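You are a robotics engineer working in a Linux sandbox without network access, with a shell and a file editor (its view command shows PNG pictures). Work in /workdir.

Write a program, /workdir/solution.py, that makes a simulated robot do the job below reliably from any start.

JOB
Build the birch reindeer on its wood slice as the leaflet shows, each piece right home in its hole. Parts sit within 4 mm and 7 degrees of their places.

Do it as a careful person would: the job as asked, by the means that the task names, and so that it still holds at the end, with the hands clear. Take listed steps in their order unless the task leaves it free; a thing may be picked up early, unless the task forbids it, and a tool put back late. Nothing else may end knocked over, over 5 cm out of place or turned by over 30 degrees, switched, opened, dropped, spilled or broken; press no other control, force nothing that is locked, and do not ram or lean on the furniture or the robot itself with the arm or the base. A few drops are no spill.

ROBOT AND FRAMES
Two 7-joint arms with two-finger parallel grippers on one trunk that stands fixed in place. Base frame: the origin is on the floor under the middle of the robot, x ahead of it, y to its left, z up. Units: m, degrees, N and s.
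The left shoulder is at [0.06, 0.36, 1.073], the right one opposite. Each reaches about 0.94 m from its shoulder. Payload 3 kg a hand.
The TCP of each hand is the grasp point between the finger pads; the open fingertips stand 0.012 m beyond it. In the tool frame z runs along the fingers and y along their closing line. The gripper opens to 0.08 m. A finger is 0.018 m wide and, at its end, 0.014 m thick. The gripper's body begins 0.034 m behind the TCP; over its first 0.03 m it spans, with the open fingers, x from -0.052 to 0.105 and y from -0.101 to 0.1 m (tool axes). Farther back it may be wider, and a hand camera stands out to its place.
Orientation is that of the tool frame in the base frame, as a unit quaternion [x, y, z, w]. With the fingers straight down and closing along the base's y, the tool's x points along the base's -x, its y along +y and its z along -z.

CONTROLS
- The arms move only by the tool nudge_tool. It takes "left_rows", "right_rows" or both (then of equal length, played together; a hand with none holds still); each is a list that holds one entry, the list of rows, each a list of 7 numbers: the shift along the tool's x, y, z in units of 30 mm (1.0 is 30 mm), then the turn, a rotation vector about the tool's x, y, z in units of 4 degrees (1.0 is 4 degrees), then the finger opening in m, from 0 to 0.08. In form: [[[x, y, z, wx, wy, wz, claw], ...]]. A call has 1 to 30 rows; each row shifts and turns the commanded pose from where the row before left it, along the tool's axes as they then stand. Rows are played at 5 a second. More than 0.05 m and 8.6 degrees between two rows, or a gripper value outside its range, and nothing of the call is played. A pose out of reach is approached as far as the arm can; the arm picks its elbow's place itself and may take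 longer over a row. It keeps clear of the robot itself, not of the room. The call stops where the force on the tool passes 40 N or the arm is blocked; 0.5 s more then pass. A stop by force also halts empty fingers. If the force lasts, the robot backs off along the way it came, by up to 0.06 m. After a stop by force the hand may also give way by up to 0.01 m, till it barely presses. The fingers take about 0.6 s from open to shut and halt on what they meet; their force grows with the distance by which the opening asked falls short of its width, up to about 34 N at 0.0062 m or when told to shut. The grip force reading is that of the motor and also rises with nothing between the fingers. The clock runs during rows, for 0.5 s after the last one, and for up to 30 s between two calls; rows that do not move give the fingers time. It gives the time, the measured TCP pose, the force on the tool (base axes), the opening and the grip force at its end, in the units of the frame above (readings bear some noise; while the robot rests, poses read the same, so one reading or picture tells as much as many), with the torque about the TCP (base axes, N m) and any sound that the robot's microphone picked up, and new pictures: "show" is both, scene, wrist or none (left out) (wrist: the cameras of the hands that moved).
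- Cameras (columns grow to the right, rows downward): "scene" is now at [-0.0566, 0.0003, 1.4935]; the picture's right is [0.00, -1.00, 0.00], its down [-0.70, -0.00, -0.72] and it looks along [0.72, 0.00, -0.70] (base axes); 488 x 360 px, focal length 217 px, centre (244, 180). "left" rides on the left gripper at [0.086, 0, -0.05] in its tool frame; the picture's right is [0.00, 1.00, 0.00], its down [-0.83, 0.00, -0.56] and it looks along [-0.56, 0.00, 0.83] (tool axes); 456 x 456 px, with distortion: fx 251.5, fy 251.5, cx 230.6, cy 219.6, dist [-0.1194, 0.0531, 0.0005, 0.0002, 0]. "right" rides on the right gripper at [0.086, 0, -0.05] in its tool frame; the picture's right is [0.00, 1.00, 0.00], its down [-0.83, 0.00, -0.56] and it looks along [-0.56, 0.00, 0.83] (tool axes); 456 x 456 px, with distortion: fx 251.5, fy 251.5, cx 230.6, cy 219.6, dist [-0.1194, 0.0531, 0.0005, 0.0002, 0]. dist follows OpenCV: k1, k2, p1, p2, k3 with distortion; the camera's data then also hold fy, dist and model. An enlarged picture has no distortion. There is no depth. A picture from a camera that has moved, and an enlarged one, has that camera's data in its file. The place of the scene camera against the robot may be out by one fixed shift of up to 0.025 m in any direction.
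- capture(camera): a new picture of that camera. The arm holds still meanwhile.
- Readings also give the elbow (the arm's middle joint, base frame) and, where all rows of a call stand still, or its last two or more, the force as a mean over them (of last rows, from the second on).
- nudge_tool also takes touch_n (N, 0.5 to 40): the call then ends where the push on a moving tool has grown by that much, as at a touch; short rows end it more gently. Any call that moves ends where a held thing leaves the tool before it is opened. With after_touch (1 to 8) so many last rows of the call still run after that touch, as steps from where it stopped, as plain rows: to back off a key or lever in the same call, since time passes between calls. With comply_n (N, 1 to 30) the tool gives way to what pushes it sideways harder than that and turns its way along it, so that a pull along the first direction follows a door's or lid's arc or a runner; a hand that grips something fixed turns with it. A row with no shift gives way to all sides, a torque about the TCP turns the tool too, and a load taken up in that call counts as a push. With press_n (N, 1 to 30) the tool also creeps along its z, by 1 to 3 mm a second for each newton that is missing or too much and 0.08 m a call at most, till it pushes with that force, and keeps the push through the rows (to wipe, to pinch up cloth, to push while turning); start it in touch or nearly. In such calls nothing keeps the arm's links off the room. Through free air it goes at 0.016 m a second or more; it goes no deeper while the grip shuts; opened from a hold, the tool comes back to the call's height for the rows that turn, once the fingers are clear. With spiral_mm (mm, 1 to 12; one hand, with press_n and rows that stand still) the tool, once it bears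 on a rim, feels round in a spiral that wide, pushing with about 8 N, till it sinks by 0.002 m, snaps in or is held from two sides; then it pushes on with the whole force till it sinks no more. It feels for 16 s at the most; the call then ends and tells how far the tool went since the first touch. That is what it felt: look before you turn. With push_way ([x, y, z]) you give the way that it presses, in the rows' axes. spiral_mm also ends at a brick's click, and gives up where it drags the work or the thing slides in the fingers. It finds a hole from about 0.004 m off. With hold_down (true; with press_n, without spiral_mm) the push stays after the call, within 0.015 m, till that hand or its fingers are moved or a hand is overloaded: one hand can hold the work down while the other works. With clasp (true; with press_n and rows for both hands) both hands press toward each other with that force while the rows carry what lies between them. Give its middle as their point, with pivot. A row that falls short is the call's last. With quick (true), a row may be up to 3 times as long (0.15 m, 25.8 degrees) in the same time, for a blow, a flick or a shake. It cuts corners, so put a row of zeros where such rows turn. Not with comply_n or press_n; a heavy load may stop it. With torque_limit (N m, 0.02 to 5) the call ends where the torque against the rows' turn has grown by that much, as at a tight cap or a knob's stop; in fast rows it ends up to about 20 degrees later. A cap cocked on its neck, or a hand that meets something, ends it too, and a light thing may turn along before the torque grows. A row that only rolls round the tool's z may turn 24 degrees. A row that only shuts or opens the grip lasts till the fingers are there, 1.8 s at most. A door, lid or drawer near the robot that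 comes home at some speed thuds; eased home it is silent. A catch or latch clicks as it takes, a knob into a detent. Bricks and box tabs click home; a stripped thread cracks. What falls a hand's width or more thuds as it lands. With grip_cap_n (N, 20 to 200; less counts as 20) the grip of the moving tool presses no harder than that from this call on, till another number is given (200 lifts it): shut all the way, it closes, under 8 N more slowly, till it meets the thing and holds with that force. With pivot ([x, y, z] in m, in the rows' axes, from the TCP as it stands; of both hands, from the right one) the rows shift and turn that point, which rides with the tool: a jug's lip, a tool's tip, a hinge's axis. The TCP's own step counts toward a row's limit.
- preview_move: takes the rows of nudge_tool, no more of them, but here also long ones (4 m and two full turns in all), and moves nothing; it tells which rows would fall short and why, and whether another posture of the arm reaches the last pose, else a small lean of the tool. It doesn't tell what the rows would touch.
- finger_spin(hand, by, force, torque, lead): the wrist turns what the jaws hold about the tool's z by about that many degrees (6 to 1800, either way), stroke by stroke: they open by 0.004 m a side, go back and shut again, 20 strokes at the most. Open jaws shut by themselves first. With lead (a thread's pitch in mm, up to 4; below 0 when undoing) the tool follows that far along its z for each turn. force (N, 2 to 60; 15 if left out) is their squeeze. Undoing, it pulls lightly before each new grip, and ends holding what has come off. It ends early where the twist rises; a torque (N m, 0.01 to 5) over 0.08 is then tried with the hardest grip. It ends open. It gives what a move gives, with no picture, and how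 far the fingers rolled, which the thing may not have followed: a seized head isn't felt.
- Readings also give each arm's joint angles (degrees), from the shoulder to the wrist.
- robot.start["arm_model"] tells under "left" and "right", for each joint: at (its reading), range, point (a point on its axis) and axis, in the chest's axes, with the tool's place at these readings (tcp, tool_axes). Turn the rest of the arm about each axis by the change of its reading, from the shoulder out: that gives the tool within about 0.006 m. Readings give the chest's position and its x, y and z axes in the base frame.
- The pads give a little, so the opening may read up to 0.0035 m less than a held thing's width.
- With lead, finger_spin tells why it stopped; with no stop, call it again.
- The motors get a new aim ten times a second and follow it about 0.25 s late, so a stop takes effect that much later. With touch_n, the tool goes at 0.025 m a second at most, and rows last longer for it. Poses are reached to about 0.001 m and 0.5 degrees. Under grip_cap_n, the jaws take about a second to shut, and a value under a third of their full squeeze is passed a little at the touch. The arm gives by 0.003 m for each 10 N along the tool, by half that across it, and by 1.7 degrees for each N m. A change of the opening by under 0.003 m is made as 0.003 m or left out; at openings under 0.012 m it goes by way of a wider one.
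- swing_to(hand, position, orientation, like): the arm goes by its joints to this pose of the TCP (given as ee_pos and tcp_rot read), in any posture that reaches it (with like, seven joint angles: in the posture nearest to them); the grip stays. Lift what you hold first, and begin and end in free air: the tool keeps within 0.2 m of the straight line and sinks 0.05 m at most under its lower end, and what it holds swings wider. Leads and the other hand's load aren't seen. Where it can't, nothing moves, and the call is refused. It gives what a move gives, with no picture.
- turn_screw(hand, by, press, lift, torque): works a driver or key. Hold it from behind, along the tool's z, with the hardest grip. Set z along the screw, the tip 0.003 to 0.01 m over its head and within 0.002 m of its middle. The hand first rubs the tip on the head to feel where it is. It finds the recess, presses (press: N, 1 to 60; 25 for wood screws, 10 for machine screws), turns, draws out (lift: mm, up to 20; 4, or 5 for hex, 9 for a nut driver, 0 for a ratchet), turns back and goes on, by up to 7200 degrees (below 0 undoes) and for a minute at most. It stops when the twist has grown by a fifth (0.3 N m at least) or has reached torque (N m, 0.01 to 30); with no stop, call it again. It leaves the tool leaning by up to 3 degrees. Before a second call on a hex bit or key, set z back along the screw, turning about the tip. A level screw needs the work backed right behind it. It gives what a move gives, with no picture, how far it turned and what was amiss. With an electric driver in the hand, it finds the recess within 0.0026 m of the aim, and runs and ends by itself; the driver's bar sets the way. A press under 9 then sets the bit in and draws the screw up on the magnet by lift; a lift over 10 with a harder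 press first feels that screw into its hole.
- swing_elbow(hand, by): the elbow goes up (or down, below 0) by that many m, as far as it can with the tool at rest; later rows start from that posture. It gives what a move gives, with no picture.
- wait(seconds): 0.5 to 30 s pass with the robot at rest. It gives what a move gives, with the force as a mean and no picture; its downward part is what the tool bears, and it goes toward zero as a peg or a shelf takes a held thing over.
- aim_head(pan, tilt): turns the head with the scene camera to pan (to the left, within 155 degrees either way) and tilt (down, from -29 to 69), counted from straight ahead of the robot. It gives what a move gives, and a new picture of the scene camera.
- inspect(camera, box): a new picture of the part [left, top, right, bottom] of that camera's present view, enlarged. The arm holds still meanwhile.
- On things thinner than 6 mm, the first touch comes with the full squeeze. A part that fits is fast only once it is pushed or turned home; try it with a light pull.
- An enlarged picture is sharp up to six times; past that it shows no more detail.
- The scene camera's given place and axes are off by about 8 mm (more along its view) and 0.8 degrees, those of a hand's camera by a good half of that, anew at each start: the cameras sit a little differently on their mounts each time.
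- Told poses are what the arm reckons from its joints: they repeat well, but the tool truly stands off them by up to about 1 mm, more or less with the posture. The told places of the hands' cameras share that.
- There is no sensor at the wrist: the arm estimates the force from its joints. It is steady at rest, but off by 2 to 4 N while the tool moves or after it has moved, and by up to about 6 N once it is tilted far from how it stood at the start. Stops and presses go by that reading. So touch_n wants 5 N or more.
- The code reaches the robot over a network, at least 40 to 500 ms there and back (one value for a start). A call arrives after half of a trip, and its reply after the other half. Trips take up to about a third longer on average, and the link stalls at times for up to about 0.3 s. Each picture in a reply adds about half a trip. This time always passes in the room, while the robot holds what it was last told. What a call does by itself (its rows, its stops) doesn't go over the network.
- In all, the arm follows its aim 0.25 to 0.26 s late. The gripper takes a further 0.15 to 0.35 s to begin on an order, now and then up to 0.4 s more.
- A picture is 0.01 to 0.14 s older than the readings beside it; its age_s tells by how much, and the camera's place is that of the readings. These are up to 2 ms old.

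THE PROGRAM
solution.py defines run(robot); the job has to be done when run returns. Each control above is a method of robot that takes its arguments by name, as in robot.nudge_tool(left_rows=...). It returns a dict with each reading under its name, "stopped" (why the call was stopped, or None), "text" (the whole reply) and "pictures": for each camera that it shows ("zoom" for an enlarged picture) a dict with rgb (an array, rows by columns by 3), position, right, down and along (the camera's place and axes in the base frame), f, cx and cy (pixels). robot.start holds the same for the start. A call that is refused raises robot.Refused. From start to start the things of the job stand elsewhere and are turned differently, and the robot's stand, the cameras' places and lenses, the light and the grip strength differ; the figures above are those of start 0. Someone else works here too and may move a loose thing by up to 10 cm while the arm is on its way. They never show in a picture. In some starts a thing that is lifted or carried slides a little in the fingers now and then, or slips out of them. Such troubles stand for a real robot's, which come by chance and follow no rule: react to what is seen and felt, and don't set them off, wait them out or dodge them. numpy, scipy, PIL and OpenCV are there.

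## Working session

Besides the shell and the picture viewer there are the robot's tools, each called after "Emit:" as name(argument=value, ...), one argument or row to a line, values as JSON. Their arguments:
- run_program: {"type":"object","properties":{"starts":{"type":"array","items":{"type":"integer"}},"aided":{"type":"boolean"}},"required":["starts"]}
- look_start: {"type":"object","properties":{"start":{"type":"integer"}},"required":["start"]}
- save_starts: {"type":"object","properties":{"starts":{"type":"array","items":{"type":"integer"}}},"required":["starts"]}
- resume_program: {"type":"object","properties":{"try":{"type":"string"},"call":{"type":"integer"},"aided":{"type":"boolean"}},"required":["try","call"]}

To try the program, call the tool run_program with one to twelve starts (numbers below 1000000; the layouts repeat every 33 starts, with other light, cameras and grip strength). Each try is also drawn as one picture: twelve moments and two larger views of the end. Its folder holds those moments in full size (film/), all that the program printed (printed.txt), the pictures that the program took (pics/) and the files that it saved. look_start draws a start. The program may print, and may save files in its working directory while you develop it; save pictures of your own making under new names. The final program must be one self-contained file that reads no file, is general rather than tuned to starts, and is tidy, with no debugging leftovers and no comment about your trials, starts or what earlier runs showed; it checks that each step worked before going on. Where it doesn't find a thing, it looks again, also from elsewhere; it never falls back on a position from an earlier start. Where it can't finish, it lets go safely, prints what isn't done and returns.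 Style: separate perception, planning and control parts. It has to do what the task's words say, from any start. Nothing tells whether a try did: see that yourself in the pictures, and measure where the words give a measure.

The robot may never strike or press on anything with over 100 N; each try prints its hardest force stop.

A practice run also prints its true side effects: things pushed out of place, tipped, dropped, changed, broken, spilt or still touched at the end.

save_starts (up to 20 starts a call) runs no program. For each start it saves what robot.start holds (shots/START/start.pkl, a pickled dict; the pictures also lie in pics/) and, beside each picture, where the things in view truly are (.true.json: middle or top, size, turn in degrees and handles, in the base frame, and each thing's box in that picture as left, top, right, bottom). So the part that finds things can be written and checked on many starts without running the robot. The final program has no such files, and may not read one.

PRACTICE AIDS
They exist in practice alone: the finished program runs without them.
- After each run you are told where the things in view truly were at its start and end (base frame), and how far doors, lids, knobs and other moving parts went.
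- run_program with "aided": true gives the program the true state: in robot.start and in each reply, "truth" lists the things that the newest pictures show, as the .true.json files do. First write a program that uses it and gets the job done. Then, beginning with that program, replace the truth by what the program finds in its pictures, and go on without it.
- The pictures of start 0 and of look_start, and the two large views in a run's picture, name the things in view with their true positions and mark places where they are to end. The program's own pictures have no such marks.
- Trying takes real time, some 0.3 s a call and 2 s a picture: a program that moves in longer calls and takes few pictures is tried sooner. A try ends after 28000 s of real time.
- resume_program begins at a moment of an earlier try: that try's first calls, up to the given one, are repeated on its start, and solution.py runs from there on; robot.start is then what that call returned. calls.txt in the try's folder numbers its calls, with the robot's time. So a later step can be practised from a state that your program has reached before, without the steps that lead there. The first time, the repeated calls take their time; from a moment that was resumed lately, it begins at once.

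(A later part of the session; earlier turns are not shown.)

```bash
                print(f"Setback: {trouble}.")
                setbacks[len(self.world.built)] += 1

    def wind_up(self):
        """Lets go safely, draws the hands back and tells how things stand."""
        for hand in self.world.hands:
            try:
                if hand.load:
                    self.put_down(hand, plan_put_down(self.world, hand))
                self.park(hand)
            except Trouble as trouble:
                print(f"Not done: clearing the {hand.name} hand, as {trouble}.")
        if self.approved:
            print("The reindeer is built, and every piece was seen in its place.")
        else:
            print("Not done:", ", ".join(seat.kind.name for seat in self.open_seats) or "the final check")

    # ---------- moving about ----------

    def travel(self, hand, goal, floor=0.11):
        self.rig.play(hand, plan_route(self.world, hand, goal, (25 if hand.load else 42) * MM, floor), rest=4)

    def park(self, hand, floor=0.11):
        if not hand.load:
            if gap(hand.tool, parking(self.world, hand))[0] > 0.02:
                self.travel(hand, parking(self.world, hand), floor)
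            self.rig.set_fingers(hand, FULLY_OPEN)

    def take(self, hand, tool, grip):
        """Comes in along the fingers and shuts them on a part; backs out again if that does not feel right."""
        before = tool @ shift(z=-APPROACH)
        self.rig.glide(hand, before, 8 * MM)
        try:
            self.rig.glide(hand, tool, 5 * MM, touch_n=12)
            self.rig.settle(hand, tool, tool[:3, 3])
            self.rig.set_fingers(hand, 0.0)
            if not max(grip.width - 5 * MM, 2 * MM) < hand.opening < grip.width + 2 * MM:
                raise Trouble(f"the fingers shut to {hand.opening / MM:.1f} mm, not to {grip.width / MM:.0f} mm")
        except Trouble:
            self.rig.set_fingers(hand, grip.opening)
            self.rig.glide(hand, before, 8 * MM)
            raise

    def let_go(self, hand, opening):
        hand.load = None
        self.rig.set_fingers(hand, opening)
        if hand.opening < opening - 3 * MM:
            self.rig.play(hand, [self.rig.aim[hand]], rest=4)
        self.rig.glide(hand, self.rig.aim[hand] @ shift(z=-APPROACH), 8 * MM, rest=3)

    # ---------- finding things ----------

    def prepare(self):
        """Finds the slice, tunes both cameras on it, finds all else, and decides which way the reindeer faces."""
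        world = self.world
        views = self.look_over_table()
        survey = Survey([view for _, view in views], world.table)
        found = survey.find({SLICE: 1}, [])
        if not found:
            raise Trouble("the wood slice is not to be seen")
        world.slice, world.clutter = found[0], survey.clutter(found)
        poses = [self.tune_camera(hand) for hand in world.hands]
        world.slice.pose = twisted(poses[0], difference(*poses) / 2)
        world.table = world.slice.position[2] - SLICE.rests[0][2, 3]
        self.find_parts([replace(view, mount=hand.mount) for hand, view in views])
        world.slice.pose = plan_facing(world)
        self.prepared = True

    def look_over_table(self):
        views, floor = [], TALLEST + 0.02
        for hand in self.world.hands:
            self.park(self.world.other(hand), floor)
            self.rig.set_fingers(hand, FULLY_OPEN)
            for tool in survey_stations(self.world, hand):
                self.travel(hand, tool, floor)
                views.append((hand, self.rig.wide_picture(hand)))
        return views

    def tune_camera(self, hand):
        """Learns how a camera sits on its hand from views of the slice, and gives the slice's pose."""
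        world, views = self.world, []
        self.park(world.other(hand))
        for tool in varied(plan_outlooks(world, hand, world.slice.position, (0.18, 0.24), 45 * MM, 6), 6):
            self.travel(hand, tool)
            views.append(self.rig.close_up(hand, world.slice.points, 15 * MM))
        pose = world.slice.pose
        for leeway in (UNTUNED_LEEWAY, ARMS_LEEWAY):
            sightings = {view: measure([EdgeFinder(view, [])], SLICE, pose, leeway) for view in views}
            sightings = {view: sighting for view, sighting in sightings.items() if sighting.support > LEAST_SUPPORT}
            if len(sightings) < 4:
                raise Trouble(f"the {hand.name} camera shows the slice too seldom")
            mount, pose, misfit = calibrate(list(sightings), list(sightings.values()))
            views = [replace(view, mount=mount) for view in views]
        if misfit > 0.8 * MM:
            raise Trouble(f"the {hand.name} camera's views of the slice disagree by {misfit / MM:.1f} mm")
        hand.mount = mount
        return pose

    def find_parts(self, views):
        world, survey = self.world, Survey(views, self.world.table)
        wanted = {kind: kind.count - sum(t.kind is kind for t in world.reindeer) for kind in KINDS}
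        world.loose = survey.find(wanted, world.reindeer)
        world.clutter = survey.clutter(world.things())

    def take_stock(self, failures):
        """After a setback: finds out anew where the reindeer is, what is on it, and where the loose parts are."""
        world = self.world
        if self.holder and failures < 3:
            self.back_away(self.holder)
            self.find_reindeer(world.other(self.holder))
            return
        if self.holder:
            self.park(world.other(self.holder))
            self.put_down(self.holder, plan_put_down(world, self.holder))
        views = [view for _, view in self.look_over_table()]
        self.find_reindeer(world.hands[failures % 2], views)
        self.find_parts(views)

    def back_away(self, hand):
        """Takes a loaded hand up and towards its shoulder, out of the other camera's way."""
        inward = unit((hand.arm.shoulder - self.world.slice.position) * (1, 1, 0))
        spot = self.world.slice.position + 0.16 * inward + 0.2 * Z
        self.travel(hand, frame(hand.tool[:3, :3], spot))

    def find_reindeer(self, hand, wide_views=()):
        world = self.world
        self.park(world.other(hand))
        self.rig.set_fingers(hand, FULLY_OPEN)
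        if not wide_views:
            wide_views = []
            for tool in varied(plan_outlooks(world, hand, world.slice.position, (0.4,), 80 * MM, lowest=50), 3):
                self.travel(hand, tool, 0.2)
                wide_views.append(self.rig.wide_picture(hand))
        for found in Survey(wide_views, world.table).find({SLICE: 1}, []):
            offset = (found.position - world.slice.position) * (1, 1, 0)
            if np.linalg.norm(offset) > 8 * MM:
                world.move_together(world.reindeer, moved(world.slice.pose, offset))
        self.review(hand)

    def review(self, hand):
        """Looks at the reindeer from two sides and strikes off what has gone. Gives the faults of what is there."""
        world, finders = self.world, []
        for tool in plan_review(world, hand):
            self.travel(hand, tool)
            whole = joined(world.reindeer)
            view = self.rig.close_up(hand, whole.points, 20 * MM)
            finder = EdgeFinder(view, world.blockers(world.reindeer) + (self.holder.held.solids if self.holder else []))
            seen = measure([finder], whole.kind, whole.pose, GUIDE_LEEWAY)
            if seen.support < 0.55 and not finders:
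                seen = max((measure([finder], whole.kind, whole.pose @ turn(Z, a), GUIDE_LEEWAY) for a in range(0, 360, 9)),
                           key=lambda s: s.support - 0.0003 * gap(s.pose, whole.pose)[1])
            if seen.support < 0.35:
                raise Trouble("the slice and what stands on it are not where they were")
            if not finders:
                world.move_together(world.reindeer, seen.pose)
            finders.append(replace(view, tool=world.slice.pose @ inverse(seen.pose) @ view.tool))
        faults = {}
        for seat in [seat for seat in SEATS if seat in world.built]:
            faults[seat] = self.check(seat, finders) if world.bears(seat) else None
            if faults[seat] is None:
                print(f"The {seat.kind.name} is no longer in its place.")
                del world.built[seat], faults[seat]
        return faults

    def check(self, seat, views):
        """How far a part stands out of its hole and is turned in it; None if it is not there."""
        world = self.world
        part, place = world.built[seat], world.place_of(seat)
        seen = measure([EdgeFinder(view, world.blockers([part])) for view in views], seat.kind, part.pose,
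                       SEATED_LEEWAY.about(place.pose))
        if seen.samples < 25:
            return 0.0, 0.0
        if seen.support < 0.3:
            return None
        part.pose, error = seen.pose, difference(place.pose, seen.pose)
        return error[2], np.degrees(error[5]) * (not seat.kind.spins)

    def examine(self, hand, part):
        """Measures a loose part from where the hand stands."""
        world = self.world
        finder = EdgeFinder(self.rig.close_up(hand, part.points, 14 * MM), world.blockers([part]))
        rest = part.kind.rests[0]
        standing = angle_between(part.pose[:3, 2], Z) < 3 and abs(part.position[2] - world.table - rest[2, 3]) < 3 * MM
        guesses = look_alikes(part)
        if standing:
            guesses = [shift(*g[:2, 3], world.table) @ turn(Z, heading(g[:3, 0])) @ rest for g in guesses]
        seen = max((measure([finder], part.kind, guess, STANDING_LEEWAY if standing else FALLEN_LEEWAY) for guess in guesses),
                   key=lambda s: s.support)
        if seen.support < LEAST_SUPPORT:
            raise Trouble(f"the {part.kind.name} is not where it was")
        part.pose = seen.pose

    # ---------- one step of the leaflet ----------

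    def add(self, seat):
        if self.holder and self.holder.load.kind is not seat.kind:
            self.put_down(self.holder, plan_put_down(self.world, self.holder))
        for _ in range(5):
            if not self.holder:
                self.fetch(seat)
        if not self.holder:
            raise Trouble(f"the {seat.kind.name} could not be taken up")
        self.put_in(self.holder, seat)
        print(f"The {seat.kind.name} is in.")

    def fetch(self, seat):
        """Takes up a part for a seat. Ends with empty hands if the part lies otherwise than thought, or needs a stopover."""
        world, rig = self.world, self.rig
        part, transfer = plan_fetch(world, seat)
        if not np.isfinite(transfer.cost):
            raise Trouble(f"no way was found to bring the {seat.kind.name} to its place" if part
                          else f"no {seat.kind.name} is to be seen")
        hand, planned = transfer.hand, part.pose
        self.park(world.other(hand))
        rig.set_fingers(hand, transfer.grip.opening)
        self.travel(hand, transfer.tool @ shift(z=-APPROACH))
        self.examine(hand, part)
        tool = part.pose @ inverse(planned) @ transfer.tool
        if gap(tool, transfer.tool)[0] > 6 * MM or gap(tool, transfer.tool)[1] > 6:
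            return
        self.take(hand, tool, transfer.grip)
        world.loose.remove(part)
        hand.load = centred(part.at(inverse(hand.tool)), transfer.grip)
        rig.push(hand, 30 * MM * Z, 6 * MM)
        for grip in transfer.passes:
            self.pass_on(self.holder, grip)
        if transfer.stopover is not None:
            stand, = plan_stands(Space(world), hand, Thing(seat.kind, transfer.stopover), [hand.grip])
            self.put_down(hand, stand.tool if np.isfinite(stand.cost) else plan_put_down(world, hand))

    def put_down(self, hand, tool):
        """Sets what a hand holds on the table, feeling for the touch."""
        self.travel(hand, moved(tool, 30 * MM * Z))
        part = hand.load.at(tool)
        self.weigh_up(hand, [self.rig.close_up(hand, hand.held.points, 10 * MM)])
        tool = part.pose @ inverse(hand.load.pose)
        self.rig.glide(hand, moved(tool, 4 * MM * Z), 5 * MM)
        self.rig.settle(hand, moved(tool, 4 * MM * Z), part.tip)
        self.rig.push(hand, -4.5 * MM * Z, 0.7 * MM)
        self.world.loose.append(part)
        self.let_go(hand, hand.grip.opening)

    def pass_on(self, giver, grip):
        """Has the other hand take a part over by a given grip."""
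        world, taker = self.world, self.world.other(giver)
        self.park(taker)
        self.travel(giver, plan_meeting(world, giver, grip))
        self.rig.set_fingers(taker, grip.opening)
        self.travel(taker, giver.held.pose @ grip.pose @ shift(z=-APPROACH))
        self.weigh_up(giver, [self.rig.close_up(giver, giver.held.points, 10 * MM)])
        finder = EdgeFinder(self.rig.close_up(taker, giver.held.points, 10 * MM), world.blockers())
        seen = measure([finder], giver.load.kind, giver.held.pose, PASSING_LEEWAY.about(giver.tool))
        if seen.support < 0.35:
            raise Trouble(f"the {taker.name} camera does not show the {giver.load.kind.name} in the other hand")
        self.take(taker, seen.pose @ grip.pose, grip)
        taker.load = centred(Thing(giver.load.kind, inverse(taker.tool) @ seen.pose), grip)
        self.let_go(giver, giver.grip.opening)
        self.park(giver)

    def weigh_up(self, hand, views):
        """Measures how a part sits in the fingers."""
        finders, kind = [EdgeFinder(view, self.world.blockers()) for view in views], hand.load.kind
        seen = measure(finders, kind, hand.held.pose, LOAD_LEEWAY.about(hand.tool))
        if seen.support < 0.6:
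            slid = measure(finders, kind, hand.held.pose, SLID_LEEWAY.about(hand.tool))
            seen = slid if slid.support > seen.support + 0.05 else seen
        if seen.support < 0.35:
            raise Trouble(f"the pictures do not show how the {kind.name} sits in the fingers")
        hand.load = Thing(kind, inverse(hand.tool) @ seen.pose)

    def line_up(self, hand, seat, witness):
        """Measures a seat and the part for it in the same pictures. Gives the error of the witness's arm."""
        world, guides = self.world, self.world.guides(seat)
        guide, mouth = joined(guides), world.place_of(seat).mouth
        points = np.concatenate([guide.points[np.linalg.norm(guide.points - mouth, axis=1) < 55 * MM], hand.held.points])
        blockers = world.blockers(guides) + hand.held.solids
        views = [self.rig.close_up(hand, points, 8 * MM)]
        seen = measure([EdgeFinder(views[0], blockers)], guide.kind, guide.pose, GUIDE_LEEWAY)
        if seen.support < LEAST_SUPPORT:
            raise Trouble(f"the {guide.kind.name} is not where it was")
        world.move_together(world.riding_on(guides[0]), seen.pose)
        error = np.eye(4)
        if witness:
            view = self.rig.close_up(witness, points, 8 * MM)
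            also = measure([EdgeFinder(view, blockers)], guide.kind, seen.pose, ARMS_LEEWAY)
            if also.support > LEAST_SUPPORT:
                error = seen.pose @ inverse(also.pose)
                views.append(replace(view, tool=error @ view.tool))
        self.weigh_up(hand, views)
        return error

    def put_in(self, hand, seat):
        """Brings a held part before its hole, lines it up by sight, slides it home and lets go."""
        world, witness = self.world, None
        for attempt in range(6):
            place = world.place_of(seat)
            stand, = plan_stands(Space(world), hand, place, [hand.grip], True)
            if not np.isfinite(stand.cost):
                raise Trouble(f"the {seat.kind.name} cannot be put in as it is held")
            turned = frame((inverse(place.pose) @ stand.tool @ hand.load.pose)[:3, :3])
            self.park(world.other(hand))
            self.travel(hand, plan_peek(world, hand, seat, moved(stand.tool, (seat.kind.entry + GATE) * place.pose[:3, 2])))
            outlook = plan_witness(world, hand, world.guides(seat))
            witness = None if outlook is None else world.other(hand)
            if witness:
                self.travel(witness, outlook)
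            error = self.line_up(hand, seat, witness)
            home = world.place_of(seat).pose @ turned @ inverse(hand.load.pose)
            if gap(home, stand.tool)[0] < 7 * MM and gap(home, stand.tool)[1] < 5:
                if self.slide_in(hand, seat, home, witness):
                    break
        else:
            raise Trouble(f"the {seat.kind.name} does not go into its hole")
        world.built[seat] = part = world.place_of(seat)
        self.let_go(hand, hand.grip.opening)
        views = [self.rig.close_up(h, part.points, 10 * MM) for h in (hand, witness) if h]
        fault = self.check(seat, views[:1] + [replace(view, tool=error @ view.tool) for view in views[1:]])
        if fault is None:
            del world.built[seat]
            raise Trouble(f"the {seat.kind.name} is not in its hole")
        if fault[0] > 2.5 * MM:
            self.correct(seat, fault)

    def slide_in(self, hand, seat, home, witness):
        """Slides a part into its hole in short stages; backs out and gives False if it does not enter."""
        rig, place = self.rig, self.world.place_of(seat)
        out, entry = place.pose[:3, 2], seat.kind.entry
        gate = moved(home, (entry + GATE) * out)
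        over = moved(gate, max(0.0, (hand.tool[:3, 3] - gate[:3, 3]) @ out) * out)
        rig.play(hand, line(rig.aim[hand], over, 8 * MM, 2.0) + line(over, gate, 5 * MM), rest=2)
        rig.settle(hand, gate, place.mouth)
        start, aim, depth = hand.tool[:3, 3], rig.aim[hand], -GATE
        stages = np.linspace(4.5 * MM, entry - SHORT_OF_HOME, int(entry / (6 * MM)) + 1)
        try:
            for stage in stages:
                rig.glide(hand, moved(aim, -(GATE + stage) * out), 1.3 * MM)
                depth = (start - hand.tool[:3, 3]) @ out - GATE
                if stage - depth > 2 * MM:
                    break
                if seat.snug and stage == stages[0] and not self.has_entered(hand, seat, witness):
                    depth = 0.0
                    break
        except Trouble:
            if not hand.load:
                raise
        if depth < 5 * MM:
            rig.glide(hand, over, 2.5 * MM)
            return False
        rig.push(hand, max(0.0, (hand.tool[:3, 3] - rig.aim[hand][:3, 3]) @ out - 0.5 * MM) * out, 2 * MM)
        return True

    def has_entered(self, hand, seat, witness):
        """Whether pictures show the part's plug in the hole, rather than pushing the work away or giving way itself."""
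        self.line_up(hand, seat, witness)
        place = self.world.place_of(seat)
        offset = (hand.held.tip - place.mouth) @ place.pose[:3, :3]
        return np.hypot(offset[0], offset[1]) < 2 * MM and offset[2] < -2.2 * MM

    def correct(self, seat, fault):
        """Takes hold of a part in its hole, to turn it straight and push it home."""
        world, part, (proud, twist) = self.world, self.world.built[seat], fault
        space, grips = Space(world, [part]), usable_grips(seat.kind)
        _, hand, grip, tool = min(((stand.cost + grip.cost, hand, grip, stand.tool) for hand in world.hands
                                   for grip, stand in zip(grips, plan_stands(space, hand, part, grips))), key=lambda o: o[0])
        if tool is None:
            raise Trouble(f"the {seat.kind.name} is not home and cannot be reached")
        self.park(world.other(hand))
        self.rig.set_fingers(hand, grip.opening)
        self.travel(hand, tool @ shift(z=-APPROACH))
        finder = EdgeFinder(self.rig.close_up(hand, part.points, 10 * MM), world.blockers([part]))
        seen = Thing(seat.kind, measure([finder], seat.kind, part.pose, ARMS_LEEWAY).pose)
        self.take(hand, seen.pose @ inverse(part.pose) @ tool, grip)
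        axis = frame(seen.pose[:3, :3], seen.tip)
        change = axis @ shift(z=-max(0.0, proud - SHORT_OF_HOME)) @ turn(Z, -twist) @ inverse(axis)
        try:
            self.rig.play(hand, line(self.rig.aim[hand], change @ self.rig.aim[hand], 0.7 * MM, 0.7), rest=2)
            world.move_together(world.riding_on(part), change @ part.pose)
        finally:
            self.let_go(hand, grip.opening)

    def approve(self):
        """Looks the finished reindeer over, and mends what is not right home or not straight."""
        world = self.world
        for attempt in range(4):
            hand = sorted(world.hands, key=lambda h: np.linalg.norm(h.arm.shoulder - world.slice.position))[attempt % 2]
            self.park(world.other(hand))
            self.rig.set_fingers(hand, FULLY_OPEN)
            faults = self.review(hand)
            if self.open_seats:
                raise Trouble("a part has come off again")
            wrong = [seat for seat, (proud, twist) in faults.items()
                     if proud > 2.5 * MM or (seat.kind is HEAD and abs(twist) > 2)]
            if not wrong:
                self.approved = True
                return
            self.correct(wrong[0], faults[wrong[0]])
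        raise Trouble(f"the {wrong[0].kind.name} does not stay right in its place")


def run(robot):
    builder = Builder(robot)
    try:
        builder.work()
    finally:
        builder.wind_up()
E
python - <<'E'
p='/workdir/src/20_models.py'; s=open(p).read()
s=s.replace('''    def at(self, pose):
        return Thing(self.kind, pose @ self.pose)
''','''    @property
    def mouth(self):
        """For a part in its seat: where its tip was as it began to enter."""
        return self.tip + self.kind.entry * self.pose[:3, 2]

    def at(self, pose):
        return Thing(self.kind, pose @ self.pose)


def centred(load, grip):
    """A part in the tool frame, after the fingers have drawn it to their middle."""
    pinched = apply(load.pose, grip.pose[:3, 3] * ((0, 0, 1) if load.kind.spins else 1))
    return load.at(shift(y=-pinched[1]))
''')
open(p,'w').write(s)
p='/workdir/src/35_edges.py'; s=open(p).read()
s=s.replace('''STANDING_LEEWAY =''','''UNTUNED_LEEWAY = Leeway((6, 6, 5), (0.8, 0.8, 4))
STANDING_LEEWAY =''')
s=s.replace('''SEATED_LEEWAY =''','''SLID_LEEWAY = Leeway((7, 0.4, 7), (1.5, 14, 2))
PASSING_LEEWAY = Leeway((1.5, 1.2, 1.5), (0.6, 2, 0.8))
SEATED_LEEWAY =''')
open(p,'w').write(s)
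p='/workdir/src/40_planning.py'; s=open(p).read()
s=s.replace("place.tip + seat.kind.entry * way","place.mouth")
s=s.replace('''    def move_together(self''','''    def riding_on(self, thing):
        """A built thing, and all that moves with it."""
        if thing.kind is HEAD:
            return [thing] + [t for seat, t in self.built.items() if seat.parent is HEAD]
        return [thing] + [t for t in self.reindeer if t is not thing and thing.kind in (SLICE, BODY)]

    def bears(self, seat):
        """Whether what carries a seat is there."""
        return all(any(t.kind is kind for t in self.reindeer) for kind in (seat.parent, *seat.guides) if kind is not seat.kind)

    def move_together(self''')
s=s.replace("def plan_outlooks(world, hand, target, distances, room, spins=1):","def plan_outlooks(world, hand, target, distances, room, spins=1, lowest=10):")
s=s.replace('''for each
    direction of view and each of so many ranges of the camera's roll."""''','''for each
    direction of view, so many degrees above the level at least, and each of so many ranges of the camera's roll."""''')
s=s.replace("slope[k] > 0.15:","slope[k] > np.radians(lowest):")
s=s.replace('''def plan_peek(''','''def plan_review(world, hand):
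    """Two tool poses from which a hand's camera sees the reindeer's parts best between them."""
    middle, parts = joined(world.reindeer).points.mean(0), world.reindeer[-7:]
    middle[2] = (world.table + max(t.points[:, 2].max() for t in parts)) / 2
    stands = plan_outlooks(world, hand, middle, (0.3, 0.36), 50 * MM, lowest=25)
    chosen = []

    def doubt(stand):
        views = [hand.outlook(s.tool) for s in chosen + [stand]]
        return 0.3 * stand.cost + np.mean([uncertainty([EdgeFinder(v, world.blockers([t])) for v in views], t,
                                                       STANDING_LEEWAY if t.kind is SLICE else SEATED_LEEWAY.about(t.pose),
                                                       t.position) for t in parts]) / (0.2 * MM)

    while len(chosen) < min(2, len(stands)):
        chosen.append(min((s for s in stands if not any(s is c for c in chosen)), key=doubt))
    return [stand.tool for stand in chosen]


def plan_peek(''')
open(p,'w').write(s)
E
cat > dev/rec2.py <<'E'


# ---- development only ----
import pickle, time, traceback, sys
np.set_printoptions(precision=2, suppress=True, linewidth=200)
class Rec:
    def __init__(s, robot):
        s._r = robot; s.start = robot.start; s.Refused = robot.Refused; s.calls = [('start', {}, s._slim(robot.start))]; s.t = 0; s.pics = 0; s.truth = []
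    def _slim(s, r):
        o = {k: v for k, v in r.items() if k not in ('pictures',)}
        o['pictures'] = {c: {**{k: v for k, v in p.items() if k != 'rgb'}, 'png': cv2.imencode('.jpg', p['rgb'][..., ::-1], [cv2.IMWRITE_JPEG_QUALITY, 97, cv2.IMWRITE_JPEG_SAMPLING_FACTOR, cv2.IMWRITE_JPEG_SAMPLING_FACTOR_444])[1]} for c, p in (r.get('pictures') or {}).items()}
        return o
    def __getattr__(s, n):
        f = getattr(s._r, n)
        def g(**kw):
            r = f(**kw); s.calls.append((n, kw, s._slim(r))); s.t = r.get('t', s.t); s.pics += n == 'inspect'
            if r.get('truth'): s.truth = r['truth']
            extra = [l for l in r['text'].split('\n') if any(w in l for w in ('stopped', 'sound', 'heard', 'reach', 'thud', 'click', 'block', 'clear of'))]
            if extra: log('   !!', len(s.calls) - 1, [l[:200] for l in extra])
            return r
        return g
REC = None; LOG = []; MEAS = []
def log(*a): LOG.append(f'{REC.t:6.1f} ' + ' '.join(str(x) for x in a))
_print = print
def print(*a): log('>>', *a); _print(f'[{REC.t:.0f}]', *a)
def _wrap(owner, name, fmt):
    f = owner[name] if isinstance(owner, dict) else getattr(owner, name)
    def g(*a, **k):
        t0 = time.process_time(); r = f(*a, **k); m = fmt(r, *a, **k)
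        if m: log(name, m, f'({time.process_time() - t0:.1f}s)' if time.process_time() - t0 > 1.5 else '')
        return r
    owner.__setitem__(name, g) if isinstance(owner, dict) else setattr(owner, name, g)
def _lw(l): return next((n[:-7] for n, v in globals().items() if n.endswith('_LEEWAY') and v.shifts == l.shifts and v.turns == l.turns), '?')
def _m(r, finders, kind, guess, leeway):
    d = np.r_[(r.pose[:3, 3] - guess[:3, 3]) @ leeway.axes / MM, np.degrees(Rotation.from_matrix(r.pose[:3, :3] @ guess[:3, :3].T).as_rotvec()) @ leeway.axes]
    MEAS.append(dict(t=REC.t, name=kind.name, lw=_lw(leeway), guess=guess, pose=r.pose, support=r.support, axes=leeway.axes, kind=kind.name if kind in KINDS else [kind.solids, kind.edges, kind.rounded] and None,
                     views=[dict(pic=f.view.pic if hasattr(f.view, 'pic') else PICS.get(id(f.view.image)), tool=f.view.tool, mount=f.view.mount, dots=f.view.project(f.visible_edge(kind, r.pose)[:, 0])[0].astype('f4'),
                                 blockers=[(b.low, b.high, b.pose, b.round_axes, b.radius) for b in f.blockers] if kind in KINDS else None) for f in finders]))
    return f'#{len(MEAS) - 1} {kind.name} {_lw(leeway)} x{len(finders)} sup {r.support:.2f} n{r.samples} d {d[:3].round(1)} {d[3:].round(1)}'
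PICS = {}; KEEP = []
def _p(r, *a): PICS[id(r.image)] = len(REC.calls) - 1; KEEP.append(r.image)
G = globals()
_wrap(G, 'measure', _m); _wrap(Rig, 'picture', _p)
_wrap(G, 'calibrate', lambda r, *a: f'{(difference(CAMERA_MOUNT, r[0]) * np.r_[[1e3] * 3, [57.3] * 3])} slice {r[1][:3, 3] * 1e3} {heading(r[1][:3, 0]):.1f} rms {r[2] * 1e3:.2f}')
def _tr(t): return 'NONE' if not np.isfinite(t.cost) else f"{t.hand.name} {t.cost:.1f} tilt {angle_between(t.tool[:3, 2], -Z):.0f} grip {t.grip.pose[:3, 3] * 1e3} " + 'P' * len(t.passes) + ('S' if t.stopover is not None else '')
_wrap(G, 'plan_fetch', lambda r, w, seat: f'{seat.kind.name} {_tr(r[1])}')
_wrap(G, 'plan_facing', lambda r, w: f'{heading(r[:3, 0]):.0f}')
_wrap(G, 'plan_witness', lambda r, w, h, g: 'none' if r is None else f'eye-tip {((r @ CAMERA_MOUNT)[:3, 3] - h.held.tip) * 1e3}')
_wrap(G, 'plan_peek', lambda r, w, h, seat, gate: f'{(r - gate)[:3, 3] * 1e3} tilt {angle_between(r[:3, 2], -Z):.0f}')
_wrap(G, 'plan_review', lambda r, w, h: f'{[((t @ CAMERA_MOUNT)[:3, 3] - w.slice.position).round(2) for t in r]}')
_wrap(Survey, 'find', lambda r, s, *a: ' '.join(f'{t.kind.name}{(t.position * 1e3).round().astype(int)}{heading(t.pose[:3, 0]):.0f}' + ('' if t.pose[2, 2] > 0.99 else '!') for t in r))
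def _s(r, rig, hand, goal, point): return f'miss {(apply(hand.tool @ inverse(goal), point) - point) * 1e3} {gap(goal, hand.tool)[1]:.2f}'
_wrap(Rig, 'settle', _s)
def _g(r, rig, hand, goal, stride, *a, **k):
    if stride < 1.4 * MM: return f'lag {(hand.tool - rig.aim[hand])[:3, 3] * 1e3} F {REC.calls[-1][2][hand.name + "_ft_force"]} w {hand.opening * 1e3:.1f}'
_wrap(Rig, 'glide', _g)
_wrap(Builder, 'take', lambda r, b, hand, *a: f'width {hand.opening * 1e3:.1f}')
_wrap(Builder, 'check', lambda r, b, seat, v: f'{seat.kind.name} ' + ('GONE' if r is None else f'proud {r[0] * 1e3:.1f} twist {r[1]:.1f}'))
_wrap(Builder, 'slide_in', lambda r, *a: str(r))
_wrap(Builder, 'has_entered', lambda r, b, hand, seat, w: f'{r} {(hand.held.tip - b.world.place_of(seat).mouth) @ b.world.place_of(seat).pose[:3, :3] * 1e3}')
WORLDS = []
def _w(r, b, *a):
    w = b.world; WORLDS.append(dict(t=REC.t, table=w.table, clutter=w.clutter.astype('f4'), things=[(t.kind.name, t.pose) for t in w.things()], mounts=[h.mount for h in w.hands]))
_wrap(Builder, 'find_parts', _w)
_run = run
def run(robot):
    global REC
    REC = Rec(robot); t0 = time.time()
    try: _run(REC)
    except Exception: print(traceback.format_exc()[-1500:])
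    finally:
        _print(f'real {time.time() - t0:.0f}s cpu {time.process_time():.0f}s calls {len(REC.calls)} pics {REC.pics}')
        open('log.txt', 'w').write('\n'.join(LOG)); pickle.dump(REC.calls, open('calls.pkl', 'wb')); pickle.dump((MEAS, WORLDS), open('meas.pkl', 'wb'))
E
./build.sh dev && python -m pyflakes prog.py 2>/dev/null | head; wc -l prog.py
```

```text
2039 prog.py
```

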